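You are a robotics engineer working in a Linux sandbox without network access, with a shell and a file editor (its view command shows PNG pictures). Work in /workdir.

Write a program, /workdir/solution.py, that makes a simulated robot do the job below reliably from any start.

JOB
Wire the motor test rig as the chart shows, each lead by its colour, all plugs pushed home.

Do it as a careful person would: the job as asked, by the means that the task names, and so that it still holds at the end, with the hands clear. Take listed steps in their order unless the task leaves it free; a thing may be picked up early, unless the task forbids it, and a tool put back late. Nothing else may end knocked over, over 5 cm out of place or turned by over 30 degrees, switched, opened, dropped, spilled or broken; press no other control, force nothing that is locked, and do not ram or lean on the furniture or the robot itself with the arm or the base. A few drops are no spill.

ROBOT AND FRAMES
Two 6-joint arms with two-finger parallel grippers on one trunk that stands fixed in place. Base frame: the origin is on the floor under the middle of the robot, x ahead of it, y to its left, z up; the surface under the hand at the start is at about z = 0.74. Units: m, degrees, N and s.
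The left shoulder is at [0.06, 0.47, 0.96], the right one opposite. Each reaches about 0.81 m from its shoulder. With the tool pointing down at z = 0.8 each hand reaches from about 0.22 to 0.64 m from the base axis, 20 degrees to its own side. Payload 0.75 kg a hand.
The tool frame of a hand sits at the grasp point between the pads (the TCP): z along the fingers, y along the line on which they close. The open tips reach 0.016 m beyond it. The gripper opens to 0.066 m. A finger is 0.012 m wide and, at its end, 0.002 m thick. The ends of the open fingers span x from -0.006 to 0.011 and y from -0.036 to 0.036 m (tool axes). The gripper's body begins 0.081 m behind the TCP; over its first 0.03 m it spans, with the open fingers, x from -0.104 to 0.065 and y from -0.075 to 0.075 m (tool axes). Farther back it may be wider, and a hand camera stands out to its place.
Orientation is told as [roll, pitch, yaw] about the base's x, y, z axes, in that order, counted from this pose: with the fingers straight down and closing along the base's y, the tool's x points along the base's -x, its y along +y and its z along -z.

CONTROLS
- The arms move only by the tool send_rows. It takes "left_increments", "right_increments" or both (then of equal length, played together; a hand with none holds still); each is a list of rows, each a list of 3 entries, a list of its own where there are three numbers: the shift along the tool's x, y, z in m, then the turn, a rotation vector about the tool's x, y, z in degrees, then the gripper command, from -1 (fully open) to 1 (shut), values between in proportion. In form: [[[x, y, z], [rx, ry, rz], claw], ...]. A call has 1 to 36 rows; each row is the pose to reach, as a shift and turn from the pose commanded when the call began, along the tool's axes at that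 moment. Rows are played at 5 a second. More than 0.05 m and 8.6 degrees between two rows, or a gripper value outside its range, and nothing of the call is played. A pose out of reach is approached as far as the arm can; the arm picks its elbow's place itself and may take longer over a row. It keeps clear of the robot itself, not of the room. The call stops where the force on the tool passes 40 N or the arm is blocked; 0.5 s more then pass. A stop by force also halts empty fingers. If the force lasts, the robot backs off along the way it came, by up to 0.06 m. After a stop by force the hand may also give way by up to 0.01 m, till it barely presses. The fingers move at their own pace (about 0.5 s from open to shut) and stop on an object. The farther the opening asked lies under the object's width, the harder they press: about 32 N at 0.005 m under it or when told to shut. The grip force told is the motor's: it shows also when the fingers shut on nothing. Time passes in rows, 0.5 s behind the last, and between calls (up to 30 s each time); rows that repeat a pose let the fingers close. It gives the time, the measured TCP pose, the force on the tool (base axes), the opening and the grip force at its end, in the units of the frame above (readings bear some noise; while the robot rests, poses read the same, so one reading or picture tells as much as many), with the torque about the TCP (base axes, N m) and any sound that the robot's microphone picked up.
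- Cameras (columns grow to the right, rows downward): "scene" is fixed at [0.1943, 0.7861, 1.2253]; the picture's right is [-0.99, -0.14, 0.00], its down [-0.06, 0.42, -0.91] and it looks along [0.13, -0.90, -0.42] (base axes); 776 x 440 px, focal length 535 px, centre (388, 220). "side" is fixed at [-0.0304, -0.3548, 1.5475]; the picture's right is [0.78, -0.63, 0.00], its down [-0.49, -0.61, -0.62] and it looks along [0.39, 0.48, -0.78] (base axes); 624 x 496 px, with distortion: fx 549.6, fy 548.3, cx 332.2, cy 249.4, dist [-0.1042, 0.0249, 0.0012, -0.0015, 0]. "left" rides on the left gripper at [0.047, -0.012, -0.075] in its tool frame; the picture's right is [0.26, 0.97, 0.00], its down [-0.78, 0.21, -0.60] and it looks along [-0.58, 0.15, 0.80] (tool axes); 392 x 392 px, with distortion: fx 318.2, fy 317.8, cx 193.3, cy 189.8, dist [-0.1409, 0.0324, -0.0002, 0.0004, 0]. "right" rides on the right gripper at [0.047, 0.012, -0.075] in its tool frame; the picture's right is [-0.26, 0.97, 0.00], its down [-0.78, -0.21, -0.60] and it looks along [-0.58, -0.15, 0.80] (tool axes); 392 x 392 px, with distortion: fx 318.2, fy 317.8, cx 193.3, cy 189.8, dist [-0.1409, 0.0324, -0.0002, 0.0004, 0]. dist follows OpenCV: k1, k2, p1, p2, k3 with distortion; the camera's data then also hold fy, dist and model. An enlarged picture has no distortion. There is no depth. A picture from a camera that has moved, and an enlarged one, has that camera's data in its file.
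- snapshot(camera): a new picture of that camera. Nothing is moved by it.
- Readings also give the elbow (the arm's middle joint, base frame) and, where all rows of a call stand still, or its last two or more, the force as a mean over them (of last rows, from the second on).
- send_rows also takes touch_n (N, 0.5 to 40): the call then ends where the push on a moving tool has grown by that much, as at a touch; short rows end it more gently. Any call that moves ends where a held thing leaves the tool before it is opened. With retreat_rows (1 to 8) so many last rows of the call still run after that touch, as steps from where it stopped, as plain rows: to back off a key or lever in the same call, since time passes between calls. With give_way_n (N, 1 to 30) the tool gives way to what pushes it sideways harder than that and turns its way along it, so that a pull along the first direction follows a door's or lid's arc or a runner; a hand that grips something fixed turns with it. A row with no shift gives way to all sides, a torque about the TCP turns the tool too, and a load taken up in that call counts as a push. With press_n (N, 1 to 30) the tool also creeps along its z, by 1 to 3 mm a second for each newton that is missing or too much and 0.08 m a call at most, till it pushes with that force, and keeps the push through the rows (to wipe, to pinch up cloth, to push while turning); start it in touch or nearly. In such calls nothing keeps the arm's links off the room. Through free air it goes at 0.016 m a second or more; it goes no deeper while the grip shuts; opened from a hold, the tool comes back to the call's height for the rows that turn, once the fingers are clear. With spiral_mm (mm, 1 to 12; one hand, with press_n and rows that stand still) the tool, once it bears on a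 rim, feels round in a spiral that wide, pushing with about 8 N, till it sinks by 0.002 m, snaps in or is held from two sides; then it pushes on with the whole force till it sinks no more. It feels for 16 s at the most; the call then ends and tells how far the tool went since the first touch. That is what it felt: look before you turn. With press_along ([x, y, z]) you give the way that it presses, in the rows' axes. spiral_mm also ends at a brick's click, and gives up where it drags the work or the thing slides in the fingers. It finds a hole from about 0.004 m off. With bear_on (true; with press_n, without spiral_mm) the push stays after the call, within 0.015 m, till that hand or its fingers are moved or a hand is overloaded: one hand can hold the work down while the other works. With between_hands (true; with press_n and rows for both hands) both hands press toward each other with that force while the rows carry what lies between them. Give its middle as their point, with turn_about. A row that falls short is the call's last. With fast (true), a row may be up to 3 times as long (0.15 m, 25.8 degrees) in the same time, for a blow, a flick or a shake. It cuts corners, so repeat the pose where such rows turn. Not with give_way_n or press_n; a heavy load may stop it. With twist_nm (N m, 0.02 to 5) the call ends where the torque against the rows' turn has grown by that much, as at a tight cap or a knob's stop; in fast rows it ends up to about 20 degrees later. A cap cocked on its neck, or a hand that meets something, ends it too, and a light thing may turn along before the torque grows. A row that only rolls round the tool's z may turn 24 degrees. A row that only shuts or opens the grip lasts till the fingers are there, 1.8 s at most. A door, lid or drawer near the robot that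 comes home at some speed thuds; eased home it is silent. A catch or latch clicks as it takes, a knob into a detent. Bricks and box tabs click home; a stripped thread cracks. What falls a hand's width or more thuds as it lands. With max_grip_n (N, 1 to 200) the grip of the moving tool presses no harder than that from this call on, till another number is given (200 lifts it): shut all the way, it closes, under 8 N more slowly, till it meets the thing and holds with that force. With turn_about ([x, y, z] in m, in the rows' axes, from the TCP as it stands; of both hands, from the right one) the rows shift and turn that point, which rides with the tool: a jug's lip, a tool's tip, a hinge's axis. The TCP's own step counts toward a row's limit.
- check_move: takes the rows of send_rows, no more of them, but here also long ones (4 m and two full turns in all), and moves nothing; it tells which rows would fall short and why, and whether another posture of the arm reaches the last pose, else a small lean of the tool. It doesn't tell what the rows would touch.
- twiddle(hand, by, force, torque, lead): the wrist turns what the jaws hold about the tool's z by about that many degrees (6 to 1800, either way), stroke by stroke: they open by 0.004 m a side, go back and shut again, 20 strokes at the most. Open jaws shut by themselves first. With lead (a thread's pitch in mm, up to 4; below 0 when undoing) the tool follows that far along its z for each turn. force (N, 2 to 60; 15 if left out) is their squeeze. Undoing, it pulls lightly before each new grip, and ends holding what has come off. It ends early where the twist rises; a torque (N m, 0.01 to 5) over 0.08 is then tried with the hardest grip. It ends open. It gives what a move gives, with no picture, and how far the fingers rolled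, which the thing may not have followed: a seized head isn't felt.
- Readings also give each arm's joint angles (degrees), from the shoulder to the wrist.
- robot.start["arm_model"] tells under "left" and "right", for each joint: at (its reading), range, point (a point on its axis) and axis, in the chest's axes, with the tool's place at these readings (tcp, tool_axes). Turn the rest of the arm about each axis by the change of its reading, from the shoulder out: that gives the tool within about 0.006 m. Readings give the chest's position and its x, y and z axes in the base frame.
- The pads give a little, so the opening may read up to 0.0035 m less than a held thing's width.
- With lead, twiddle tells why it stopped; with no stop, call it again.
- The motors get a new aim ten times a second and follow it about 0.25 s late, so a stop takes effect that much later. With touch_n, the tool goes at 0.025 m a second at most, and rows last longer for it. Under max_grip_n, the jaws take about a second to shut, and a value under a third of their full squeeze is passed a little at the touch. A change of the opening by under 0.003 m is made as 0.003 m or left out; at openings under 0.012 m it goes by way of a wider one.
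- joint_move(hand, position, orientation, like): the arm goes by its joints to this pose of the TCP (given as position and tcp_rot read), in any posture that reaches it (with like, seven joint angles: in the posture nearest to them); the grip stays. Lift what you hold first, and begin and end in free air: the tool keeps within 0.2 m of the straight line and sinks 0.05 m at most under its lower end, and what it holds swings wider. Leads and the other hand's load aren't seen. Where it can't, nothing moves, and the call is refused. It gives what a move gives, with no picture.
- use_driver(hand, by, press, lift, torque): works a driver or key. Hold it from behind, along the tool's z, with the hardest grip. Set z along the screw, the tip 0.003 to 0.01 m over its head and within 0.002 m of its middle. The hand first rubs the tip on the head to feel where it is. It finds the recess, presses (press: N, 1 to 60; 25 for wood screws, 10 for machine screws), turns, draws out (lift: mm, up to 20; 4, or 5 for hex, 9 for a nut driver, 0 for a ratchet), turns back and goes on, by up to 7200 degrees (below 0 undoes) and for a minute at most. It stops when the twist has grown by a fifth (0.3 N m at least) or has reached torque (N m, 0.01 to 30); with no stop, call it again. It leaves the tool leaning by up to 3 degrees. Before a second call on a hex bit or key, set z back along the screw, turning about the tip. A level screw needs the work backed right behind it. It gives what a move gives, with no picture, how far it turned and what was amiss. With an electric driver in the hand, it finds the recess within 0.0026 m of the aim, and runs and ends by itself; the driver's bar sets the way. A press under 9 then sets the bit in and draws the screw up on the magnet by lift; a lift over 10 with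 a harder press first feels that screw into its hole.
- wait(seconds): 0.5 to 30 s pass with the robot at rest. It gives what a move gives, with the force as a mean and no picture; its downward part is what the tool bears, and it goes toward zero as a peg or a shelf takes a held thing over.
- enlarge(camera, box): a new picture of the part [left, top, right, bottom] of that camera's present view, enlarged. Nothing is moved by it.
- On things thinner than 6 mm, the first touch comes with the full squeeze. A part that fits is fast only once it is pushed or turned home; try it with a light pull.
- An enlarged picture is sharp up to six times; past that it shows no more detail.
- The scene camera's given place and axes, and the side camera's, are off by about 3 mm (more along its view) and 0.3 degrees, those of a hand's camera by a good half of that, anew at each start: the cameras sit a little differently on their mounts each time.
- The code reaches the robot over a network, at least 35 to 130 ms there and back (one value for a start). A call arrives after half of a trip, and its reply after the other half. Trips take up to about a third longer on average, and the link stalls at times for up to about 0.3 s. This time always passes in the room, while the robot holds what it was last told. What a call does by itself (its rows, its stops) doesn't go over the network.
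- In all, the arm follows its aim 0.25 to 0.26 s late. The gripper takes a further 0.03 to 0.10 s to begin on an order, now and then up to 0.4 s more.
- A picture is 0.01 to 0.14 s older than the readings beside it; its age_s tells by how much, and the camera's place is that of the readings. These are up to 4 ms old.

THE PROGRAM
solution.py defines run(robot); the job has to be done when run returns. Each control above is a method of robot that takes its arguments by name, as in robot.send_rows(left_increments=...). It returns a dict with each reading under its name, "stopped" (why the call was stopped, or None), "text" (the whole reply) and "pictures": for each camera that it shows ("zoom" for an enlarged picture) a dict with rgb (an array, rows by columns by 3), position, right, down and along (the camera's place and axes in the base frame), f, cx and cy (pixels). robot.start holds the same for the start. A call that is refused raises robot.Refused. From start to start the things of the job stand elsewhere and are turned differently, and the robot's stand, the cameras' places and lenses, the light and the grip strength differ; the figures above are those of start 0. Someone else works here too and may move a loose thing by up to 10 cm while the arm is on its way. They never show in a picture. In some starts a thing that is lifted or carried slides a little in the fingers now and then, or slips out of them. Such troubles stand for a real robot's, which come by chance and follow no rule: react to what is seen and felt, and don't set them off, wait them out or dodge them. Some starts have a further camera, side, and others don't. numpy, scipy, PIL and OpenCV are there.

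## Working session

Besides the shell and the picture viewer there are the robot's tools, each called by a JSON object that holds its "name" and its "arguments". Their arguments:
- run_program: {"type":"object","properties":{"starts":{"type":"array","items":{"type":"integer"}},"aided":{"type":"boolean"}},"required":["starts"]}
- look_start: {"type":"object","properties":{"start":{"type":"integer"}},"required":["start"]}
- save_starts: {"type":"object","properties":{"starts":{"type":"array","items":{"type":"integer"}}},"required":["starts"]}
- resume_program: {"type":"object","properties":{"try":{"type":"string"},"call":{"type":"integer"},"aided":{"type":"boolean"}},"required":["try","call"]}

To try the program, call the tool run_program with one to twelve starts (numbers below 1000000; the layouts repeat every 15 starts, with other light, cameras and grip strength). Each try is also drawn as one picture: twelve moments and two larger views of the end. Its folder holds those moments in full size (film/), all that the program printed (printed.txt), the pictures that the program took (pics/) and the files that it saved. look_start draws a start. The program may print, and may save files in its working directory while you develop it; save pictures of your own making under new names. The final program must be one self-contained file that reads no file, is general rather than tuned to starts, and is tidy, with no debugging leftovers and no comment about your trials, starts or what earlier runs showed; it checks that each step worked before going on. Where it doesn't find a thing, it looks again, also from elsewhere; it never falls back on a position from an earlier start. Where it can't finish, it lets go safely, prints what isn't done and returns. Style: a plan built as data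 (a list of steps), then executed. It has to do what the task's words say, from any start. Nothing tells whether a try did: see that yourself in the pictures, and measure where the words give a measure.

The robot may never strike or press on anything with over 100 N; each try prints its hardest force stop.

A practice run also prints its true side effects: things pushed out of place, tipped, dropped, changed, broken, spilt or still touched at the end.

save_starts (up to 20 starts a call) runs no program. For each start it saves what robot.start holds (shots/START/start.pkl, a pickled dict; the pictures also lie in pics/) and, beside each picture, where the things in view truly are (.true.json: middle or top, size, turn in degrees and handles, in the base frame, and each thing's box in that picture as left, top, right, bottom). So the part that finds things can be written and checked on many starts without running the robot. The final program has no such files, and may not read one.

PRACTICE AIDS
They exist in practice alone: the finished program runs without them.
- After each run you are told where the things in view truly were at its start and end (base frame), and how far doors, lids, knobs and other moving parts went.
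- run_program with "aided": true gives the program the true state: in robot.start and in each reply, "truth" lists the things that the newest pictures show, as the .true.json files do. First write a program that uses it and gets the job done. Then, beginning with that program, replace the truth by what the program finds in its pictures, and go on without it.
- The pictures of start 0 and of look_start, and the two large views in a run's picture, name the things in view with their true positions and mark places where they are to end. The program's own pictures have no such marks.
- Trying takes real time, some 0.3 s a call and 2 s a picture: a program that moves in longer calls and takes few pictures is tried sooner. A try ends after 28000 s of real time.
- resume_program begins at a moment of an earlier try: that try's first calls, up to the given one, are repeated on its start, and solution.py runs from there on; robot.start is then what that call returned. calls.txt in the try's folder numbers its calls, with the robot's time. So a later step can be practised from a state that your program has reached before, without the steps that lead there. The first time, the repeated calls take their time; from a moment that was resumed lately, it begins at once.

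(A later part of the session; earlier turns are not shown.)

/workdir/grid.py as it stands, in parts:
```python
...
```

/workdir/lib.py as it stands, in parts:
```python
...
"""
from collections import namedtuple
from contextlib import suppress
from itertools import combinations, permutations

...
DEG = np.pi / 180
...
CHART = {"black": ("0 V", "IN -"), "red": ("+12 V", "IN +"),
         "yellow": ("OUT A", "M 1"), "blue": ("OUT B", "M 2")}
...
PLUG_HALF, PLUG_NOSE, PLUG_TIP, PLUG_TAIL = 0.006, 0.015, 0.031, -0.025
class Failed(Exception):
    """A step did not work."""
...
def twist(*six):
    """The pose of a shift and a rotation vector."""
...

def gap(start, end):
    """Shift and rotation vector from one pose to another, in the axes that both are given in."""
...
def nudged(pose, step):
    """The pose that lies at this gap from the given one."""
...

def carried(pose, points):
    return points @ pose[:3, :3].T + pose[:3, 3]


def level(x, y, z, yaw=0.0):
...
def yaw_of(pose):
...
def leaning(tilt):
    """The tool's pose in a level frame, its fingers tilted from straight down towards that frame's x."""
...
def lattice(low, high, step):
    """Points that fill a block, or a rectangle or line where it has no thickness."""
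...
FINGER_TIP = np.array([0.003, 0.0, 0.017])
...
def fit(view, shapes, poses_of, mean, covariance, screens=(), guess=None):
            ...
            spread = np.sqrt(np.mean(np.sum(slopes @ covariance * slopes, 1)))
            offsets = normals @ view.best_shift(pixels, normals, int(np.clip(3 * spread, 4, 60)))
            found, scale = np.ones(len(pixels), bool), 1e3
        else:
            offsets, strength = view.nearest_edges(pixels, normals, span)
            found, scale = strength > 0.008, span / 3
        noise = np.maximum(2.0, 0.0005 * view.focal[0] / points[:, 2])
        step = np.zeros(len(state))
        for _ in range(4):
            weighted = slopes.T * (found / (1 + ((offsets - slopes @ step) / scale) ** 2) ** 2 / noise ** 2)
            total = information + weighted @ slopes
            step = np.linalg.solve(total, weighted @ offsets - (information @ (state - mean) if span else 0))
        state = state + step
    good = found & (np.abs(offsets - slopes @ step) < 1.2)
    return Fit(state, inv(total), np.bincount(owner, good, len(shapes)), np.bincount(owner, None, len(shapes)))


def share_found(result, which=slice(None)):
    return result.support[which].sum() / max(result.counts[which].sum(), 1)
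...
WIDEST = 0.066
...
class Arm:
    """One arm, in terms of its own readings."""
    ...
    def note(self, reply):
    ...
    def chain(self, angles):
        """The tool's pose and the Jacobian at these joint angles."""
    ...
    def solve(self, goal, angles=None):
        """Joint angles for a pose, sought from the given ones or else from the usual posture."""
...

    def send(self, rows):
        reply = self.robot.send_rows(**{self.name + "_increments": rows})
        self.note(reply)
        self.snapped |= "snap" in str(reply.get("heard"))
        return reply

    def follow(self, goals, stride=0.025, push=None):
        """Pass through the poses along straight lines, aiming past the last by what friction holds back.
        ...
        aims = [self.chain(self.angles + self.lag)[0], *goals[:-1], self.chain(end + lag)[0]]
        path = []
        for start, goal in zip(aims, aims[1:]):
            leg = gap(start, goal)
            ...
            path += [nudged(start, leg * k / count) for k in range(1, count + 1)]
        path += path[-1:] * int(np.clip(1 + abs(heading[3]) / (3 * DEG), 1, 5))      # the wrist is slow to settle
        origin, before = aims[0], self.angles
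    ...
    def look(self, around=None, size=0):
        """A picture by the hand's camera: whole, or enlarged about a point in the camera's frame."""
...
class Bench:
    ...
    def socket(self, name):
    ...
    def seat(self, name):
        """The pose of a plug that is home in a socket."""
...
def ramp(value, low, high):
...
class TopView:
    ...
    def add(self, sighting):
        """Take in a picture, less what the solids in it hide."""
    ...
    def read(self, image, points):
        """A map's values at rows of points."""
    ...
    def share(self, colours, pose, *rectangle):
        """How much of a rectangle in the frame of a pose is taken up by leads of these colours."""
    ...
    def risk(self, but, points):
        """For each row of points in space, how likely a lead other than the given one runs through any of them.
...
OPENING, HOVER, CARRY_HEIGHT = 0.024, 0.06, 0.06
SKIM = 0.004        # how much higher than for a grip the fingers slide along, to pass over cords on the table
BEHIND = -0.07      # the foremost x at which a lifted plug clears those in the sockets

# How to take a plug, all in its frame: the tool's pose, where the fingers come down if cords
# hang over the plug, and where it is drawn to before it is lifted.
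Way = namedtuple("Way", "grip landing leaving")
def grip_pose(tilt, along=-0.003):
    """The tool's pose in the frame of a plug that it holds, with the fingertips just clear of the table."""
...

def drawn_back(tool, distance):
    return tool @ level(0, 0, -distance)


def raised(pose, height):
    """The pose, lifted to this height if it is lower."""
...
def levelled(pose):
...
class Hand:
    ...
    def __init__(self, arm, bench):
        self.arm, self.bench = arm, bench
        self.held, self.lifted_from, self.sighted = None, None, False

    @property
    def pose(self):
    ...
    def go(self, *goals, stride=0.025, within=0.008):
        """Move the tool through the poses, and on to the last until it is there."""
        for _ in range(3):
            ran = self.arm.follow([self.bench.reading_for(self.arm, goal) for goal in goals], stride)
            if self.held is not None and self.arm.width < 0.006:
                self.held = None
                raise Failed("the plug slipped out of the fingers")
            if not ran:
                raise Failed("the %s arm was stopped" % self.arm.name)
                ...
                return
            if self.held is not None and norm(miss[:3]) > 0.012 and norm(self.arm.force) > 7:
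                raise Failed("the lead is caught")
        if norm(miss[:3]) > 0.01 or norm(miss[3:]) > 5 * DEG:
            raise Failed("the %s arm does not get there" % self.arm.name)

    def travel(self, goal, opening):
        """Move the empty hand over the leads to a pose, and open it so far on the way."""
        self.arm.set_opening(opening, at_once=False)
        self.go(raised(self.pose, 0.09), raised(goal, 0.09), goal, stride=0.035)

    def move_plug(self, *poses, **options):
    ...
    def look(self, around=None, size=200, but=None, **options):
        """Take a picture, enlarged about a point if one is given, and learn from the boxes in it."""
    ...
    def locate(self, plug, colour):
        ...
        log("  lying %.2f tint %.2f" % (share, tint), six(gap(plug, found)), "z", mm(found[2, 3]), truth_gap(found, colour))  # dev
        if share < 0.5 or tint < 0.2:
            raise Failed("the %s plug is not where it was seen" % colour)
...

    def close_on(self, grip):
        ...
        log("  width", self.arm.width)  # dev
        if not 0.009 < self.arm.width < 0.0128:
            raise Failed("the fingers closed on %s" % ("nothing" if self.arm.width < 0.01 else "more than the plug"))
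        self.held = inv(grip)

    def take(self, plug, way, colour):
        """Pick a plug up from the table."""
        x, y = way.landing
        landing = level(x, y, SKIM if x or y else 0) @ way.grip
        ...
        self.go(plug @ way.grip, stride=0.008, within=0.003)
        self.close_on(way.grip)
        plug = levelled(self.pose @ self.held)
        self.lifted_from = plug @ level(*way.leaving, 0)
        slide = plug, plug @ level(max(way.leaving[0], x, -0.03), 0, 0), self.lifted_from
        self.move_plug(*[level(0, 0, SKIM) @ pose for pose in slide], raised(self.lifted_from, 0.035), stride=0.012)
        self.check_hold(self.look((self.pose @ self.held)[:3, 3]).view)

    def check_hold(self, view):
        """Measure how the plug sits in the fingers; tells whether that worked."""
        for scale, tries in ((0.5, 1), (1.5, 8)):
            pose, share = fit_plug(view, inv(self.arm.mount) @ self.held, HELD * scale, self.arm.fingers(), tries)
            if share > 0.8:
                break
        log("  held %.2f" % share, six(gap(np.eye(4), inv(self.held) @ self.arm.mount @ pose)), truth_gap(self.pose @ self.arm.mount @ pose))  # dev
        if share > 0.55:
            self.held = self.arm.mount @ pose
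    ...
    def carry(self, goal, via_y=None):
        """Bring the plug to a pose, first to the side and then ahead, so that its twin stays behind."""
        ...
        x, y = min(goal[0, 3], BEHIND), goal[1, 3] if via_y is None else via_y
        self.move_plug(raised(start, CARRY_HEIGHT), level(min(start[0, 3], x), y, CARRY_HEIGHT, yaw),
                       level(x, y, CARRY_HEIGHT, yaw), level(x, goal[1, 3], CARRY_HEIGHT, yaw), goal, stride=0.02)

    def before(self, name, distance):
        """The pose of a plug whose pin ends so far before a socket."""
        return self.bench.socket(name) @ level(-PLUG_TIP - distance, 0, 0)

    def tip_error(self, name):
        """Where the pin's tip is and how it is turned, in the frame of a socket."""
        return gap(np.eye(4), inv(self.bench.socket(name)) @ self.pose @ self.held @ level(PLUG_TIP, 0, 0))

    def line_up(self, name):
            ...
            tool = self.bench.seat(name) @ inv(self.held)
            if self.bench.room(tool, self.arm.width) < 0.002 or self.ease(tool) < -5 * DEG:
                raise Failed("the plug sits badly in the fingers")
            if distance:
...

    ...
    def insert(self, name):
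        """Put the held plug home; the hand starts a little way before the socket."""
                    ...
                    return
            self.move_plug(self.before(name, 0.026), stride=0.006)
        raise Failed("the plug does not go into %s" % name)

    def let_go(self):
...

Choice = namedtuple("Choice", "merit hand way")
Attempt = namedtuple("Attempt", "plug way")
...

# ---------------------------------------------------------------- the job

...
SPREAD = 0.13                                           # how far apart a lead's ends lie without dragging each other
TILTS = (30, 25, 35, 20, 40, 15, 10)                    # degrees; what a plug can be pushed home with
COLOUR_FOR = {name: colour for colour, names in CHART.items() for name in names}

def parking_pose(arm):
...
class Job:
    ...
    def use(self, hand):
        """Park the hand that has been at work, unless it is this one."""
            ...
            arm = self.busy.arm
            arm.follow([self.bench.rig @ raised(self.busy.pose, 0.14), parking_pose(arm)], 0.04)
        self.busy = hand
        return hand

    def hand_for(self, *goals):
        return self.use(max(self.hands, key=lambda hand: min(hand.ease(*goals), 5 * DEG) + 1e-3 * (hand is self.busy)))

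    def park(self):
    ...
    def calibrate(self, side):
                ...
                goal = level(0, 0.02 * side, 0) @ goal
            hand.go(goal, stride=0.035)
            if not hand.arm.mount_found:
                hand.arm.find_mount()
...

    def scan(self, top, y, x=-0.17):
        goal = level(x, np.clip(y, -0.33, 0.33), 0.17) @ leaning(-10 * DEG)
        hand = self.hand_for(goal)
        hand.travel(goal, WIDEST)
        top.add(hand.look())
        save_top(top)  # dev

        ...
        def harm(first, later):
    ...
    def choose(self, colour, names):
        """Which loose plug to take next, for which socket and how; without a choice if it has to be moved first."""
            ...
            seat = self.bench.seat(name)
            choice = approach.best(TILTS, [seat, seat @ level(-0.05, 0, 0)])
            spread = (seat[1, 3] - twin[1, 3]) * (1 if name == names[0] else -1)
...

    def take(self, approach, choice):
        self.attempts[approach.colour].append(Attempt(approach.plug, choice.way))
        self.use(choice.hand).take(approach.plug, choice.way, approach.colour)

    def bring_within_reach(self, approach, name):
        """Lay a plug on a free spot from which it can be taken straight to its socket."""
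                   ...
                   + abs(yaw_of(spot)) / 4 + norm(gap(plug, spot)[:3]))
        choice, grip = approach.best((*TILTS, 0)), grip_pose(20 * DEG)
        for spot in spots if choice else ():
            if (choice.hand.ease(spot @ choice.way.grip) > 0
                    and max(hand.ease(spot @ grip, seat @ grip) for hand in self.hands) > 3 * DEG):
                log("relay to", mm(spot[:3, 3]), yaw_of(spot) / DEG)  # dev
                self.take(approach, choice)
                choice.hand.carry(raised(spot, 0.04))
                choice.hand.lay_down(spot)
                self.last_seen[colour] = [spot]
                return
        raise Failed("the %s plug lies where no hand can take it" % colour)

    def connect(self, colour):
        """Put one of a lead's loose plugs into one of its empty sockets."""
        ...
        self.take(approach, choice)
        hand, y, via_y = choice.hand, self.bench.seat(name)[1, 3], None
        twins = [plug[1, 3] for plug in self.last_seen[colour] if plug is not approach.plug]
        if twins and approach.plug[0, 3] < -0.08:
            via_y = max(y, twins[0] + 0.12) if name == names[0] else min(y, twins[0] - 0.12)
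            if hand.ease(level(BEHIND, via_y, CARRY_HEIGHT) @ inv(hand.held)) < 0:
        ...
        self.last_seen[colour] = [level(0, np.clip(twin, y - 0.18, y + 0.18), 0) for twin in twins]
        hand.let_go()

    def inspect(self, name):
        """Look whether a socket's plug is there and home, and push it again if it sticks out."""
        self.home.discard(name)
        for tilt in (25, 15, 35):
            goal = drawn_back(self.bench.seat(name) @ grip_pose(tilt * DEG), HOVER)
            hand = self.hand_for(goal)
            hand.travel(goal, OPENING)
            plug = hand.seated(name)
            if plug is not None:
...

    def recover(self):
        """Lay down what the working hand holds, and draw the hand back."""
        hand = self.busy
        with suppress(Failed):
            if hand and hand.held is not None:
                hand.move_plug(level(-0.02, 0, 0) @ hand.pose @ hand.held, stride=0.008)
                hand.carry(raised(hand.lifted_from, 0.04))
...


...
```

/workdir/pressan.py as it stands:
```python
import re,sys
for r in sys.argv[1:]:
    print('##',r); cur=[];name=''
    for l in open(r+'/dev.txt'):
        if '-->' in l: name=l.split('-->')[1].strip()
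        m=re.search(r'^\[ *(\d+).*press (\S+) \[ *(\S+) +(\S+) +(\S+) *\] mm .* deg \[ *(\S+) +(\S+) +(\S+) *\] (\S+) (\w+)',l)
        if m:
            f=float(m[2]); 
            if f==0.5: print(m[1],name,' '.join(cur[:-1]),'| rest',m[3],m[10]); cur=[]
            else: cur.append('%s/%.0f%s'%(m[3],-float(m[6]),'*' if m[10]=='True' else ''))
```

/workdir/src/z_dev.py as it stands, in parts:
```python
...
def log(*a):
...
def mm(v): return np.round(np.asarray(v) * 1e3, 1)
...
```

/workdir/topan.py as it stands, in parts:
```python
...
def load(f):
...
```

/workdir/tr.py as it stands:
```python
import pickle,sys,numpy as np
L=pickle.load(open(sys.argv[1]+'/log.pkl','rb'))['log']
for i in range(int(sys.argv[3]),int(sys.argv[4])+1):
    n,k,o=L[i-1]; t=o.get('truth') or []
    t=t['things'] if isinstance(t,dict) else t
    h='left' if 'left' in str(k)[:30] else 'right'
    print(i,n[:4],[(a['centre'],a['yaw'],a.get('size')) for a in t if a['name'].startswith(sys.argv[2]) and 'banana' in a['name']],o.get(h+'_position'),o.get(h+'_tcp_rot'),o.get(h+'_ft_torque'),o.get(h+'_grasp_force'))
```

```bash
cd /workdir && ls runs/017_start10/fits | awk -F_ '($1>=160&&$1<=172)||($1>=366&&$1<=376)' | grep box | tr '\n' ' '; python3 grid.py v/a.png 4 360 $(ls runs/017_start10/fits/{16[4-9],17[01],369,370,37[2-5]}_*box.jpg 2>/dev/null | awk 'NR%2==1') $(ls runs/016_start13/fits/{367,380}_*box.jpg); python3 tr.py runs/017_start10 yellow 365 377 | cut -c1-80;  python3 tr.py runs/017_start10 black 163 172 | cut -c1-170
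```

```text
164_083_box.jpg 165_084_box.jpg 167_088_box.jpg 168_089_box.jpg 172_093_box.jpg 369_205_box.jpg 370_206_box.jpg 374_210_box.jpg 375_211_box.jpg 365 snap [([0.463, -0.254, 0.748], -163.0, [0.012, 0.012, 0.056]), ([0.5, -0.193
366 send [([0.463, -0.254, 0.748], -163.0, [0.012, 0.012, 0.056]), ([0.5, -0.193
367 send [([0.463, -0.254, 0.748], -163.0, [0.012, 0.012, 0.056]), ([0.5, -0.193
368 send [([0.472, -0.247, 0.748], -153.0, [0.012, 0.012, 0.056]), ([0.5, -0.193
369 snap [([0.472, -0.247, 0.748], -153.0, [0.012, 0.012, 0.056]), ([0.5, -0.193
370 enla [([0.472, -0.247, 0.748], -153.0, [0.012, 0.012, 0.056]), ([0.5, -0.193
371 send [([0.476, -0.246, 0.747], -158.0, [0.012, 0.012, 0.056]), ([0.5, -0.194
372 send [([0.48, -0.248, 0.747], -162.0, [0.012, 0.012, 0.056]), ([0.5, -0.194,
373 send [([0.484, -0.252, 0.747], -161.0, [0.012, 0.012, 0.056]), ([0.5, -0.194
374 snap [([0.484, -0.252, 0.747], -161.0, [0.012, 0.012, 0.056]), ([0.5, -0.194
375 enla [([0.484, -0.252, 0.747], -161.0, [0.012, 0.012, 0.056]), ([0.5, -0.195
376 send [([0.487, -0.252, 0.747], -163.0, [0.012, 0.012, 0.056]), ([0.5, -0.195
377 send [([0.487, -0.246, 0.746], -157.0, [0.012, 0.012, 0.056]), ([0.499, -0.1
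163 send [([0.5, 0.217, 0.774], -90.0, [0.012, 0.012, 0.056]), ([0.418, 0.036, 0.749], -150.0, [0.012, 0.012, 0.056])] [0.3912, 0.0633, 0.7709] [-3.8, -33.1, -38.3] [0.05
164 snap [([0.5, 0.217, 0.774], -90.0, [0.012, 0.012, 0.056]), ([0.418, 0.036, 0.749], -150.0, [0.012, 0.012, 0.056])] None None None None
165 enla [([0.5, 0.217, 0.774], -90.0, [0.012, 0.012, 0.056]), ([0.418, 0.037, 0.749], -150.0, [0.012, 0.012, 0.056])] None None None None
166 send [([0.5, 0.217, 0.774], -90.0, [0.012, 0.012, 0.056]), ([0.429, 0.03, 0.746], -157.0, [0.012, 0.012, 0.056])] [0.4164, 0.0645, 0.7767] [-0.3, -33.9, -51.3] [0.05,
167 snap [([0.5, 0.217, 0.774], -90.0, [0.012, 0.012, 0.056]), ([0.429, 0.03, 0.746], -157.0, [0.012, 0.012, 0.056])] None None None None
168 enla [([0.5, 0.217, 0.774], -90.0, [0.012, 0.012, 0.056]), ([0.429, 0.03, 0.746], -157.0, [0.012, 0.012, 0.056])] None None None None
169 send [([0.5, 0.217, 0.774], -90.0, [0.012, 0.012, 0.056]), ([0.429, 0.03, 0.746], -158.0, [0.012, 0.012, 0.056])] [0.4269, 0.0575, 0.7741] [0.5, -34.2, -59.2] [0.04, 
170 send [([0.5, 0.217, 0.774], -90.0, [0.012, 0.012, 0.056]), ([0.427, 0.029, 0.746], -158.0, [0.012, 0.012, 0.056])] [0.4279, 0.0582, 0.7744] [0.9, -34.2, -59.4] [0.0, 
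171 send [([0.5, 0.217, 0.774], -90.0, [0.012, 0.012, 0.056]), ([0.392, 0.041, 0.77], -157.0, [0.012, 0.012, 0.056])] [0.392, 0.0701, 0.7981] [0.5, -34.1, -58.5] [-0.01, 
172 enla [([0.5, 0.217, 0.774], -90.0, [0.012, 0.012, 0.056]), ([0.392, 0.041, 0.77], -157.0, [0.012, 0.012, 0.056])] None None None None
```

View /workdir/v/a.png

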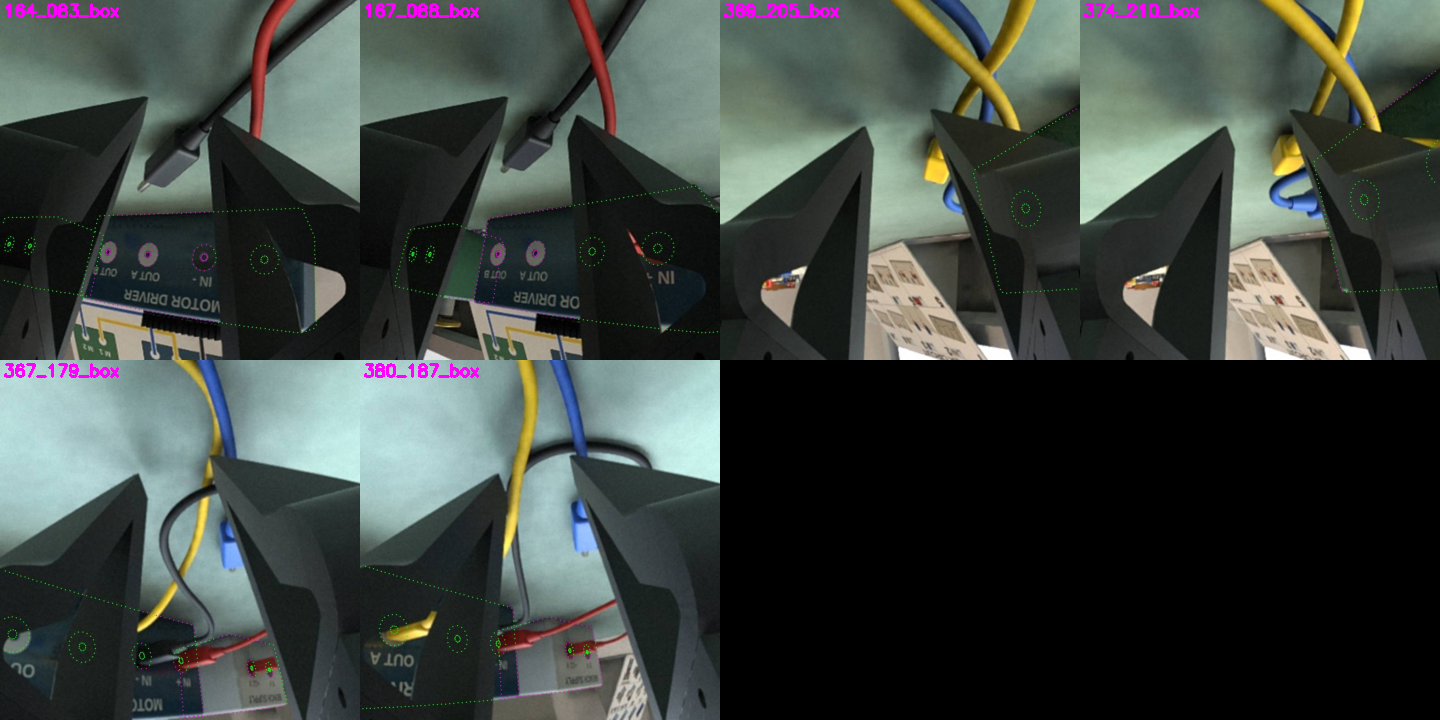

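```bash
cd /workdir && awk '/^\[168/,/^\[200/' runs/017_start10/dev.txt | grep -E "held|lying|width|tip|press" | sed -e 's/  */ /g' | cut -c1-120; python3 tr.py runs/017_start10 black 191 198 | cut -c1-10,65-200; python3 pressan.py runs/017_start11; python3 grid.py v/a.png 3 480 runs/017_start10/fits/{172,190}_*plug.jpg runs/017_start10/fits/189_*box.jpg
```

```text
[168 250s] lying 0.51 tint 0.87 [1.3 3.2 1.8] mm [ 0. 0. -8.2] deg z 11.1 TRUE[-16 14 1] 5
[170 256s] width 0.0109
[172 259s] held 0.67 [ 8.9 -1.6 -0.3] mm [ 0.9 0.2 -3.9] deg TRUE[-10 8 1] 2
[175 265s] held 0.75 [ 0.7 0. -0.6] mm [ 0.2 -0.1 -0.7] deg TRUE[-11 7 -2] 0
[175 265s] tip [-20.6 0.2 3.8] mm [-0.1 -0.8 -0.3] deg True True
[178 267s] held 0.75 [ 2.2 0.1 -0.2] mm [0.1 4.1 1.8] deg TRUE[-9 7 -2] 3
[178 267s] tip [-10.9 0.8 -3. ] mm [0.1 4.2 2.1] deg True True
[181 270s] held 0.76 [-0.9 0.2 -0.6] mm [ 0.1 -4.4 -1.6] deg TRUE[-10 7 -3] 1
[181 270s] tip [-6.5 -1.9 -2.8] mm [ 0.3 -4.2 -2.1] deg True True
[184 273s] held 0.86 [ 1.3 0.4 -0.7] mm [ 0.1 -0.6 -0.1] deg TRUE[-9 7 -3] 1
[184 273s] tip [-24.5 0.7 1. ] mm [ 0.1 -1. -0. ] deg True True
[187 275s] held 0.91 [ 1.4 0.3 -0.8] mm [-0.2 -0.5 -0.1] deg TRUE[-7 8 -4] 1
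[187 275s] tip [-11.4 -0.8 2.3] mm [-0.6 -0.5 0. ] deg True True
[190 277s] held 0.92 [ 0.2 0. -0.1] mm [-0. -0.1 -0. ] deg TRUE[-7 8 -5] -0
[190 277s] tip [-3.6 1.3 -0.7] mm [-0.2 -0. 0.1] deg True True
[192 280s] press 3 [3.8 0.6 1.1] mm [-0. 0. 0.1] deg [-4. 4.2 -0.5] 0.0109 False
[193 282s] press 6 [ 6.8 -0.5 2.3] mm [-0.1 -0. 0.1] deg [-7.6 2.1 0.2] 0.0109 False
[194 284s] press 10 [ 9.6 -0.3 2.9] mm [-0.1 -0.1 -0.1] deg [-12.7 4.8 1.5] 0.0109 False
[195 286s] press 14 [10.3 -0.6 2.4] mm [ 0. 0.1 -0.1] deg [-17.8 5.2 2.4] 0.0109 False
[196 288s] press 18 [10.8 -0.7 1.9] mm [ 0.3 0.2 -0. ] deg [-22.9 4.3 3.7] 0.0109 False
[197 290s] press 22 [11.3 -0.3 1.7] mm [0.4 0.2 0.1] deg [-26.8 5.3 2.5] 0.0109 False
[198 292s] press 25 [10.1 -2.4 1.6] mm [ 0.3 0.3 -0.1] deg [ 0.2 -0.3 1.5] 0.0109 False
[199 296s] press 12.5 [11.3 -1.2 -1.9] mm [ 0.1 -0. -0.5] deg [-11.4 -2.3 2.5] 0.0109 False
191 send [[0.484, 0.013, 0.775], -89.0, [0.012, 0.012, 0.056])] [0.453, 0.0116, 0.7901] [-6.0, -24.4, 6.4] [-0.03, -0.04, -0.01] 33.0
192 send [[0.487, 0.014, 0.775], -89.0, [0.012, 0.012, 0.056])] [0.4561, 0.0136, 0.7906] [-5.9, -24.4, 6.4] [-0.06, 0.09, -0.07] 33.0
193 send [[0.489, 0.013, 0.776], -88.0, [0.012, 0.012, 0.056])] [0.4591, 0.0125, 0.7918] [-6.0, -24.5, 6.4] [0.04, 0.11, 0.05] 33.1
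194 send [[0.492, 0.013, 0.776], -87.0, [0.012, 0.012, 0.056])] [0.462, 0.0129, 0.7924] [-6.0, -24.6, 6.2] [-0.05, 0.14, 0.01] 33.0
195 send [[0.492, 0.013, 0.776], -86.0, [0.012, 0.012, 0.056])] [0.4628, 0.0124, 0.7922] [-5.9, -24.4, 6.1] [0.07, 0.12, 0.05] 32.8
196 send [[0.492, 0.012, 0.776], -86.0, [0.012, 0.012, 0.056])] [0.4633, 0.0121, 0.7917] [-5.6, -24.3, 6.0] [0.21, 0.23, 0.06] 33.2
197 send [[0.492, 0.012, 0.776], -86.0, [0.012, 0.012, 0.056])] [0.4637, 0.0124, 0.7915] [-5.5, -24.3, 6.0] [0.02, 0.33, 0.06] 33.2
198 send [[0.492, 0.012, 0.775], -86.0, [0.012, 0.012, 0.056])] [0.4626, 0.0104, 0.7916] [-5.6, -24.2, 5.9] [0.03, -0.05, -0.05] 33.1
## runs/017_start11
71 IN + 2.6/2 5.1/6 10.4/8 12.7/16 17.1/16* | rest 16.9 True
111 +12 V 3.8/3 4.3/6 6.1/8 10.1/9 12.8/15 13.5/20 14.6/23 16.1/24 16.9/-0 | rest 16.9 False
132 +12 V 3.4/4 4.7/6 7.1/6 12./8 13.9/16 14.6/19 15.1/24 17.3/23 19./0* | rest 19.1 True
175 0 V 2.4/5 3.4/5 5./8 10.9/8 11.8/19 12.6/22 13.2/26 13.9/28 14.9/28 | rest 16.1 False
196 0 V 3./4 4.1/4 6.8/7 11.6/10 11.9/19 12./22 12.5/24 12.8/28 13./32 | rest 13.1 False
217 0 V 2.2/8 3.4/6 7.1/9 11.7/12 12.4/19 13./22 13.8/27 14./30 14.2/35 | rest 14.3 False
238 0 V 3.8/3 4.3/6 4.6/9 7.3/9 11.3/13 11.8/23 12.3/25 12.6/28 12.7/30 | rest 12.8 False
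298 0 V 3./4 3.1/8 5.1/8 9.2/8 11.1/17 12.2/23 12.5/28 12.9/31 13.2/34 | rest 13.3 False
317 0 V 2.6/5 3.7/7 6.6/8 11.1/10 13.6/18 14.1/23 18.1/23* | rest 17.9 True
348 IN - 4.2/5 5.3/6 10./7 12.3/15 17./15* | rest 16.8 True
385 OUT A 3.9/2 5.4/5 10./7 12.1/13 13.2/18 17.3/19* | rest 17.3 True
420 M 1 3./4 3.8/6 5.8/7 9.4/9 11.4/17 11.9/23 12.7/26 12.8/30 13.4/34 | rest 14. False
435 M 1 1.9/6 2.1/6 2.7/9 | rest 2.8 False
456 M 1 3.7/3 5.3/6 6.5/8 10.8/8 12.8/18 14.1/23 14.6/25 16.2/26 18.6/30* | rest 18.4 True
497 M 2 2.7/6 3.8/5 6.5/9 10.6/12 11.6/20 12.3/23 12.7/25 13.3/30 13.8/34 | rest 15. False
527 M 2 2.4/5 3.3/7 6.2/7 9.8/10 11.8/20 12./26 12.2/31 12.5/30 12.7/34 | rest 12.9 False
548 M 2 3.5/4 5./4 6.3/9 8./12 10.6/16 10.9/24 11.1/27 11.4/30 11.8/34 | rest 12.4 False
593 M 2 3.4/5 5.1/6 6.5/8 9.2/9 11./14 11.2/24 11.4/28 11.6/30 11.7/33 | rest 12.1 False
614 M 2 4./4 6.1/6 7.9/9 11.4/10 12.9/18 13.2/22 13.9/25 14.7/24 16.2/28 | rest 18.2 True
```

View /workdir/v/a.png

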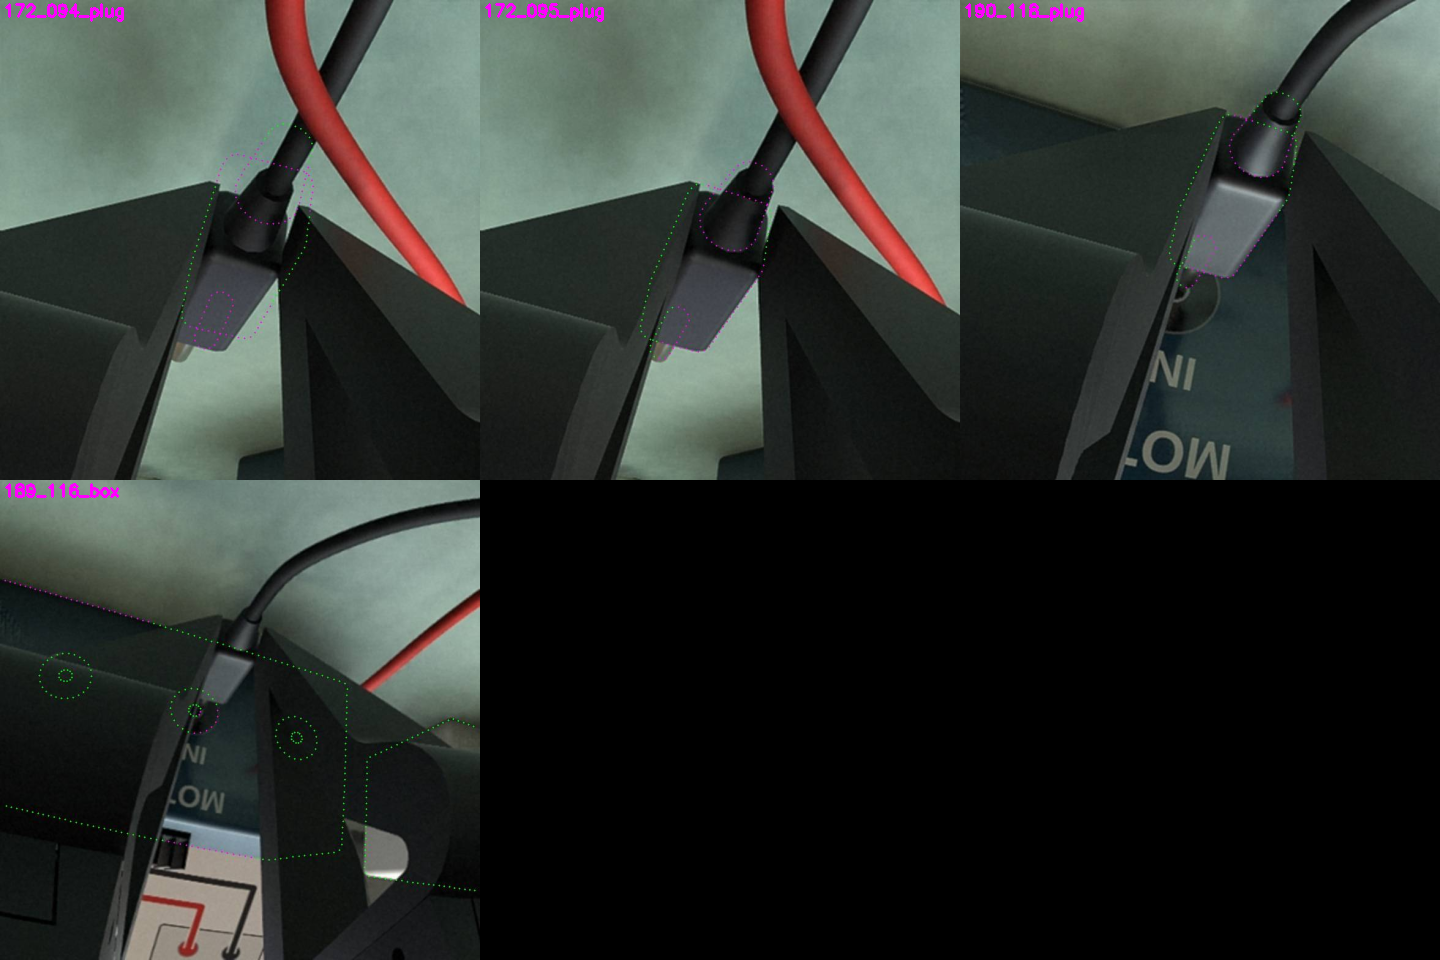

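```bash
cd /workdir && python3 - <<'E'
def edit(p,*pairs):
    s=open(p).read()
    for a,b in pairs:
        assert s.count(a)==1,(p,a,s.count(a))
        s=s.replace(a,b)
    open(p,'w').write(s)
def cut(p,a,b,new):
    s=open(p).read(); i=s.index(a); j=s.index(b,i); open(p,'w').write(s[:i]+new+s[j:])

edit('src/a_models.py',('''def carried(pose''','''def steps_through(poses, shift, turn):
    """Poses along straight lines from the first through the others, at most so far apart."""
    steps = []
    for start, goal in zip(poses, poses[1:]):
        leg = gap(start, goal)
        count = int(np.ceil(max(norm(leg[:3]) / shift, norm(leg[3:]) / turn, 1)))
        steps += [nudged(start, leg * k / count) for k in range(1, count + 1)]
    return steps


def carried(pose'''))
cut('src/c_arm.py',"        path = []\n","        path += path[-1:]","        path = steps_through(aims, stride, 5 * DEG)\n")
edit('src/c_arm.py',('''    def send(self, rows):''','''    def route(self, *poses):
        """A way through free air by these poses, with the tool stood up where the wrist would come straight."""
        way = steps_through(poses, 0.034, 14 * DEG)
        for k in range(len(way) - 1):
            angles = self.solve(way[k])
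            pitch_axis = self.chain(angles * (1, 1, 1, 0, 1, 1))[1][3:, 4]
            way[k] = nudged(way[k], np.r_[0, 0, 0, pitch_axis * max(0, 12 * DEG - angles[4] * np.cos(angles[3]))])
        return way

    def unwind(self):
        """Bring the wrist back to its usual posture if it has flipped over."""
        if self.angles[4] < 0 or abs(self.angles[3]) > 120 * DEG:
            turn = Rotation.from_matrix((self.pose @ inv(leaning(0)))[:3, :3]).as_euler("xyz", degrees=True)
            self.note(self.robot.joint_move(hand=self.name, position=self.pose[:3, 3].tolist(), orientation=turn.tolist(),
                                            like=np.insert(np.degrees(self.solve(self.pose)), 2, 0).tolist()))
            self.lag = np.zeros(6)

    def send(self, rows):'''))

p='src/f_hand.py'
edit(p,('''        self.held, self.lifted_from, self.sighted = None, None, False
''','''        self.held, self.held_width, self.lifted_from, self.sighted = None, 0.0, None, False
        # The camera judges distance poorly, which errs the pin's height: the aims to try, against the hole as seen.
        self.aims = deque([-0.001, -0.0021, 0.0001, -0.0032])
'''),
("self.arm.width < 0.006:","self.arm.width < 0.55 * self.held_width:"),
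('''            if self.held is not None and norm(miss[:3]) > 0.012 and norm(self.arm.force) > 7:
                raise Failed("the lead is caught")
''','''            if norm(miss[:3]) > 0.012 and norm(self.arm.force) > 7:
                raise Failed("the %s hand is held up" % self.arm.name)
'''),
('''    def travel(self, goal, opening):''','''    def fly(self, *goals, stride=0.035):
        """Move the tool through free air."""
        rig = self.bench.rig
        self.go(*[inv(rig) @ pose for pose in self.arm.route(*[rig @ goal for goal in (self.pose, *goals)])], stride=stride)

    def travel(self, goal, opening):'''),
("self.go(raised(self.pose, 0.09), raised(goal, 0.09), goal, stride=0.035)","self.fly(raised(self.pose, 0.09), raised(goal, 0.09), goal)"),
("if share < 0.5 or tint < 0.2:","if share < 0.55 or tint < 0.2:"),
('''        if not 0.009 < self.arm.width < 0.0128:
            raise Failed("the fingers closed on %s" % ("nothing" if self.arm.width < 0.01 else "more than the plug"))
        self.held = inv(grip)

    def take(self, plug, way, colour):
        """Pick a plug up from the table."""
''','''        if not (0.009 if gripped_at(grip) > -PLUG_NOSE else 0.002) < self.arm.width < 0.0128:
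            raise Failed("the fingers closed on %s" % ("nothing" if self.arm.width < 0.01 else "more than the plug"))
        self.held, self.held_width, self.lifted_from = inv(grip), self.arm.width, None

    def grasp(self, plug, way, colour):
        """Close the fingers on a plug that lies on the table."""
'''),
('''        self.close_on(way.grip)
        plug = levelled(self.pose @ self.held)
        self.lifted_from = plug @ level(*way.leaving, 0)
        slide = plug, plug @ level(max(way.leaving[0], x, -0.03), 0, 0), self.lifted_from
        self.move_plug(*[level(0, 0, SKIM) @ pose for pose in slide], raised(self.lifted_from, 0.035), stride=0.012)
''','''        self.close_on(way.grip)

    def drag(self, shift):
        """Draw the grasped plug along the table by (x, y) in its own frame, and leave it there."""
        plug = levelled(self.pose @ self.held)
        self.move_plug(plug @ level(0, 0, SKIM), plug @ level(*shift, SKIM), plug @ level(*shift, 0.001), stride=0.008)
        self.let_go()

    def lift(self, way):
        """Draw the grasped plug out from under any cords, and lift it."""
        plug = levelled(self.pose @ self.held)
        self.lifted_from = plug @ level(*way.leaving, 0)
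        slide = plug, plug @ level(max(way.leaving[0], way.landing[0], -0.03), 0, 0), self.lifted_from
        self.move_plug(*[level(0, 0, SKIM) @ pose for pose in slide], raised(self.lifted_from, 0.035), stride=0.012)
'''),
('''        self.move_plug(raised(start, CARRY_HEIGHT), level(min(start[0, 3], x), y, CARRY_HEIGHT, yaw),
                       level(x, y, CARRY_HEIGHT, yaw), level(x, goal[1, 3], CARRY_HEIGHT, yaw), goal, stride=0.02)
''','''        poses = (raised(start, CARRY_HEIGHT), level(min(start[0, 3], x), y, CARRY_HEIGHT, yaw),
                 level(x, y, CARRY_HEIGHT, yaw), level(x, goal[1, 3], CARRY_HEIGHT, yaw), goal)
        self.fly(*[pose @ inv(self.held) for pose in poses], stride=0.02)
'''),
("level(-PLUG_TIP - distance, 0, 0)","level(-PLUG_TIP - distance, 0, self.aims[0])"),
('''is turned, in the frame of a socket."""
        return gap(np.eye(4), inv(self.bench.socket(name)) @ self.pose @ self.held @ level(PLUG_TIP, 0, 0))''','''is turned, against the mouth of a socket."""
        mouth, tip = (pose @ level(PLUG_TIP, 0, 0) for pose in (self.before(name, 0), self.pose @ self.held))
        return gap(np.eye(4), inv(mouth) @ tip)'''),
('''            if self.bench.room(tool, self.arm.width) < 0.002 or self.ease(tool) < -5 * DEG:
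''','''            if (gripped_at(inv(self.held)) < -0.014 or self.ease(tool) < -5 * DEG
                    or self.bench.room(tool, self.arm.width) < 0.002):
'''),
('''                    return
            self.move_plug(self.before(name, 0.026), stride=0.006)
''','''                    return
                self.aims.rotate(-1)
            self.move_plug(self.before(name, 0.026), stride=0.006)
'''),
('''def drawn_back(tool''','''def gripped_at(grip):
    """How far along the plug the fingertips are."""
    return carried(grip, FINGER_TIP)[0]


def drawn_back(tool'''),
('''# How to take a plug, all in its frame: the tool's pose, where the fingers come down if cords
# hang over the plug, and where it is drawn to before it is lifted.''','''# How to take a plug, all in its frame: the tool's pose, where the fingers come down astride
# its cord if other cords hang over it, and where it is drawn to along the table.'''))
edit('src/a_models.py',("from collections import namedtuple","from collections import deque, namedtuple"))

p='src/g_job.py'
cut(p,'Choice = namedtuple','# ---------------------------------------------------------------- the job','''Choice = namedtuple("Choice", "merit risk hand way")
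Attempt = namedtuple("Attempt", "plug way")

TILTS = (30, 25, 35, 20, 40, 15, 10)        # degrees; what a plug can be pushed home with
ON_BODY, ON_CORD = (-0.003, -0.008, 0.002), (-0.02, -0.035)
LANDINGS = np.array([(-x, y) for x in (0, 0.015, 0.03, 0.045, 0.06, 0.08) for y in (0, -0.008, 0.008, -0.016, 0.016)
                     if abs(y) <= max(0, (x - 0.028) / 2)])
DRAGS = np.array([point[:2] for point in lattice((-0.06, -0.06, 0), (0.06, 0.06, 0), 0.012) if 0.02 < norm(point) < 0.065])
FRONT_COLUMN = lattice((0.0, -0.008, 0.008), (PLUG_TIP + 0.003, 0.008, 0.032), 0.004)
SURROUNDINGS = lattice((-0.03, -0.016, 0.004), (PLUG_TIP, 0.016, 0.032), 0.004)
LEAST_EASE = -3 * DEG


class Approach:
    """Weighs the ways to take one plug so that no other lead gets between the fingers or onto the plug."""

    def __init__(self, hands, top, colour, plug, attempts):
        self.hands, self.bench, self.top, self.colour, self.plug = hands, hands[0].bench, top, colour, plug
        self.failed = [way for place, way in attempts if norm(gap(place, plug)[:3]) < 0.02]

    def risks(self, points, shifts):
        """What it costs that cords may run through these points of the plug's frame, shifted by each (x, y)."""
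        moved = points + np.c_[shifts, np.zeros(len(shifts))][:, None]
        return 25 * np.maximum(self.top.risk(self.colour, carried(self.plug, moved)) - 0.2, 0)

    def is_open(self):
        """Whether the plug can plainly be taken and lifted where it lies."""
        return self.risks(SURROUNDINGS, [(0, 0)])[0] < 3

    def grips(self, tilts, places):
        """The grips for which there is room, with their costs."""
        for tilt, along in product(tilts, places):
            grip = grip_pose(tilt * DEG, along)
            room = min(self.bench.room(drawn_back(self.plug @ grip, back), OPENING) for back in (0, 0.02, 0.04, HOVER))
            clutter = sum(self.top.share(CHART, self.plug, along - 0.006, along + 0.006, side * 0.01, side * 0.015)
                          for side in (-1, 1))
            if room > 0.001:
                yield (10 * clutter + 500 * abs(along + 0.003) + 0.3 * abs(tilt - 30) + max(0, 5 - 1000 * room)
                       + 2 * sum(np.allclose(grip, way.grip) for way in self.failed)), grip

    def cheapest(self, hand, grip, shifts, risks, costs, rises=(0,)):
        """The best of the shifts at which the hand can stand, its risk and its other cost."""
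        for k in (risks + costs).argsort():
            tools = [level(0, 0, rise) @ self.plug @ level(*shifts[k], 0) @ grip for rise in rises]
            if (hand.ease(*tools, drawn_back(tools[0], HOVER)) > LEAST_EASE
                    and min(self.bench.room(tool, OPENING) for tool in tools) > 0.001):
                return shifts[k], risks[k], costs[k]
        return shifts[0], 0, np.inf

    def landing(self, hand, grip, harmless):
        """Where to come down; cords that are so near the plug's axis do no harm."""
        rise = np.arange(0.004, 0.037, 0.004)[:, None] * grip[:3, 2] / grip[2, 2]
        section = lattice((-0.009, -0.016, 0), (0.009, 0.016, 0), 0.003)
        shaft = section[np.abs(section[:, 1]) >= harmless, None] + carried(grip, FINGER_TIP) + rise
        astride = np.array([self.top.share([self.colour], self.plug, x - 0.008, x + 0.004, y - 0.007, y + 0.007)
                            for x, y in LANDINGS])
        risks = self.risks(shaft.reshape(-1, 3), LANDINGS) + 9 * ramp(astride, 0.15, 0.04) * (LANDINGS[:, 0] < -0.035)
        repeats = sum((LANDINGS == way.landing).all(1) for way in self.failed)
        return self.cheapest(hand, grip, LANDINGS, risks, np.abs(LANDINGS) @ (50, 100) + 4 * repeats)

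    def leaving(self, hand, grip, landing):
        """Where to lift the plug."""
        exits = carried(self.plug, np.array([(landing[0] - extra, landing[1], 0) for extra in (0, 0.012, 0.024, 0.036, 0.05)]))
        exits[:, 0] = np.minimum(exits[:, 0], BEHIND)
        exits = carried(inv(self.plug), exits)[:, :2]
        return self.cheapest(hand, grip, exits, self.risks(FRONT_COLUMN, exits), np.arange(len(exits)), (0, 0.04))

    def clearing(self, hand, grip):
        """Where to drag the plug so that it lies free: not far, and neither near the boxes nor near the robot."""
        x = carried(self.plug, np.c_[DRAGS, np.zeros(len(DRAGS))])[:, 0]
        costs = 60 * norm(DRAGS, axis=1) + 400 * np.maximum(x - BEHIND, 0) + 200 * np.maximum(-0.14 - x, 0)
        return self.cheapest(hand, grip, DRAGS, self.risks(SURROUNDINGS, DRAGS), costs)

    def best(self, goals=(), dragging=False):
        """The best hand and way to lift the plug and bring it to the goals, or to drag it clear; or None."""
        best, tilts = None, TILTS if goals else (*TILTS, 0, 45)
        for cost, grip in sorted(self.grips(tilts, ON_BODY + ON_CORD * dragging), key=lambda pair: pair[0]):
            for hand in self.hands if best is None or 10 - cost > best.merit else ():
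                ease = hand.ease(*[pose @ grip for pose in (*goals, self.plug)])
                if ease > LEAST_EASE:
                    landing, risk_in, cost_in = self.landing(hand, grip, 0.009 * dragging)
                    leaving, risk_out, cost_out = self.clearing(hand, grip) if dragging else self.leaving(hand, grip, landing)
                    merit = min(ease / DEG, 10) - cost - cost_in - cost_out - risk_in - risk_out
                    if merit > (best.merit if best else -np.inf):
                        best = Choice(merit, risk_in + risk_out, hand, Way(grip, landing, leaving))
        log("choose", "drag" * dragging, mm(self.plug[:2, 3]), "%.0f" % (yaw_of(self.plug) / DEG), best and ("%.1f r%.1f %s tilt %.0f along %.0f" % (best.merit, best.risk, best.hand.arm.name, np.arcsin(best.way.grip[0, 2]) / DEG, 1e3 * gripped_at(best.way.grip)), mm(best.way.landing).tolist(), mm(best.way.leaving).tolist()))  # dev
        return best


''')
edit('src/a_models.py',("combinations, permutations","combinations, permutations, product"))
edit(p,("TILTS = (30, 25, 35, 20, 40, 15, 10)                    # degrees; what a plug can be pushed home with\n","RISKY = 8                                               # the risk from which a plug is first dragged clear\n"),
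('''            arm.follow([self.bench.rig @ raised(self.busy.pose, 0.14), parking_pose(arm)], 0.04)
''','''            arm.follow(arm.route(arm.pose, self.bench.rig @ raised(self.busy.pose, 0.14), parking_pose(arm)), 0.035)
            arm.unwind()
'''),
('''    def hand_for(self, *goals):
        return self.use(max(self.hands, key=lambda hand: min(hand.ease(*goals), 5 * DEG) + 1e-3 * (hand is self.busy)))
''','''    def visit(self, goals, opening):
        """Bring a hand to the first of the poses that either can reach with ease; returns that hand."""
        goal, hand = max(product(goals, sorted(self.hands, key=lambda hand: hand is not self.busy)),
                         key=lambda pair: min(pair[1].ease(pair[0]), 3 * DEG))
        self.use(hand).travel(goal, opening)
        return hand
'''),
("            hand.go(goal, stride=0.035)\n","            hand.fly(goal)\n"),
('''        goal = level(x, np.clip(y, -0.33, 0.33), 0.17) @ leaning(-10 * DEG)
        hand = self.hand_for(goal)
        hand.travel(goal, WIDEST)
        top.add(hand.look())
''','''        goals = [level(x - 0.012 * k, np.clip(y, -0.33, 0.33), 0.17) @ leaning((3 * k - 10) * DEG) for k in range(7)]
        top.add(self.visit(goals, WIDEST).look())
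'''),
("approach.best(TILTS, [seat, seat @ level(-0.05, 0, 0)])","approach.best([seat, seat @ level(-0.05, 0, 0)])"),
('''    def take(self, approach, choice):
        self.attempts[approach.colour].append(Attempt(approach.plug, choice.way))
        self.use(choice.hand).take(approach.plug, choice.way, approach.colour)

    def bring_within_reach(self, approach, name):''','''    def grasp(self, approach, choice):
        self.attempts[approach.colour].append(Attempt(approach.plug, choice.way))
        self.use(choice.hand).grasp(approach.plug, choice.way, approach.colour)

    def drag_clear(self, approach):
        """Draw a plug out from under other leads or away from the boxes."""
        choice = approach.best(dragging=True)
        if not choice:
            self.attempts[approach.colour].append(Attempt(approach.plug, Way(np.eye(4), LANDINGS[0], None)))
            raise Failed("the %s plug lies where no hand can take it" % approach.colour)
        self.grasp(approach, choice)
        choice.hand.drag(choice.way.leaving)

    def bring_within_reach(self, approach, choice, name):'''),
('''        choice, grip = approach.best((*TILTS, 0)), grip_pose(20 * DEG)
        for spot in spots if choice else ():
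''','''        grip = grip_pose(20 * DEG)
        for spot in spots:
'''),
('''                self.take(approach, choice)
                choice.hand.carry(raised(spot, 0.04))''','''                self.grasp(approach, choice)
                choice.hand.lift(choice.way)
                choice.hand.carry(raised(spot, 0.04))'''),
('''        raise Failed("the %s plug lies where no hand can take it" % colour)

    def connect''','''        self.drag_clear(approach)

    def connect'''),
('''        for _ in range(3):
            name, approach, choice = self.choose(colour, names)
            if choice:
                break
            self.bring_within_reach(approach, name)
        else:''','''        for _ in range(4):
            name, approach, direct = self.choose(colour, names)
            choice = direct or approach.best()
            if not choice or choice.risk > RISKY + 3 * len(self.attempts[colour]):
                self.drag_clear(approach)
            elif not direct:
                self.bring_within_reach(approach, choice, name)
            else:
                break
        else:'''),
('''        self.take(approach, choice)
        hand, y, via_y = choice.hand, self.bench.seat(name)[1, 3], None
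''','''        hand, y, via_y = choice.hand, self.bench.seat(name)[1, 3], None
        self.grasp(approach, choice)
        hand.lift(choice.way)
'''),
('''        for tilt in (25, 15, 35):
            goal = drawn_back(self.bench.seat(name) @ grip_pose(tilt * DEG), HOVER)
            hand = self.hand_for(goal)
            hand.travel(goal, OPENING)
''','''        for tilts in ((25, 20, 30), (15, 10, 20), (35, 30, 20)):
            hand = self.visit([drawn_back(self.bench.seat(name) @ grip_pose(tilt * DEG), HOVER) for tilt in tilts], OPENING)
'''),
('''        """Lay down what the working hand holds, and draw the hand back."""''','''        """Lay down what the working hand holds, and park the hand."""'''),
("            if hand and hand.held is not None:\n","            if hand and hand.held is not None and hand.lifted_from is not None:\n"),
('''                hand.let_go()


def execute''','''                hand.let_go()
        self.park()


def execute'''))
s=open(p).read().replace("with suppress(Failed):","with suppress(Failed, self.robot.Refused):").replace('''                hand.let_go()
        self.park()
''','''                hand.let_go()
        with suppress(self.robot.Refused):
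            self.park()
''');open(p,'w').write(s)
E
./build.sh /dev/null; python3 -m pyflakes lib.py | grep -v "undefined name '\(log\|mm\|six\|truth_gap\|save_top\|_T\)'" | head
cat > t11.py <<'E'
from topan import *
import types,time
D=pickle.load(open('runs/017_start11/log.pkl','rb'))
arm=Arm(types.SimpleNamespace(start=D['start']),'right'); arm.note(D['log'][640][2])
rig=level(.47,-.054,.74); held=inv(grip_pose(30*DEG))@twist(0,0,0,0,4.8*DEG,0)
ps=[arm.pose]+[rig@p@inv(held) for p in (level(-.128,-.172,.06,111*DEG),level(-.128,-.066,.06),level(-.07,-.066,.06),level(-.057,-.066,.034))]
t=time.time(); way=arm.route(*ps); print(time.time()-t)
for p,q in zip(steps_through(ps,.034,14*DEG),way): print(np.round(arm.solve(p)/DEG),np.round(arm.solve(q)/DEG),round(arm.ease(q)/DEG))
print(LANDINGS.tolist(),len(DRAGS))
E
python3 t11.py
```

```text
0.014571666717529297
[  21.   22.  120.   49.   49. -126.] [  21.   22.  120.   49.   49. -126.] 32
[  25.   19.  126.   59.   40. -121.] [  25.   19.  126.   59.   40. -121.] 21
[  29.   17.  130.   70.   29. -116.] [  29.   17.  129.   65.   31. -110.] 13
[  35.   15.  133.   85.   19. -114.] [ 35.  17. 126.  48.  26. -74.] 17
[  43.   15.  134.  111.    8. -121.] [ 43.  17. 123.  20.  22. -29.] 14
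[  50.   16.  132. -114.    5.  122.] [ 50.  18. 121. -14.  21.  20.] 13
[ 57.  18. 127. -80.  16. 104.] [ 57.  19. 121. -44.  24.  66.] 16
[ 62.  22. 121. -65.  28. 105.] [ 62.  22. 121. -64.  28. 104.] 12
[ 66.  26. 112. -55.  40. 109.] [ 66.  26. 112. -55.  40. 109.] 23
[ 62.  28. 109. -54.  38. 104.] [ 62.  28. 109. -54.  38. 104.] 22
[ 58.  30. 106. -53.  37. 100.] [ 58.  30. 106. -53.  37. 100.] 22
[ 57.  34. 104. -56.  35. 102.] [ 57.  34. 104. -56.  35. 102.] 19
[[0.0, 0.0], [-0.015, 0.0], [-0.03, 0.0], [-0.045, 0.0], [-0.045, -0.008], [-0.045, 0.008], [-0.06, 0.0], [-0.06, -0.008], [-0.06, 0.008], [-0.06, -0.016], [-0.06, 0.016], [-0.08, 0.0], [-0.08, -0.008], [-0.08, 0.008], [-0.08, -0.016], [-0.08, 0.016]] 88
python3.13: No module named pyflakes
```

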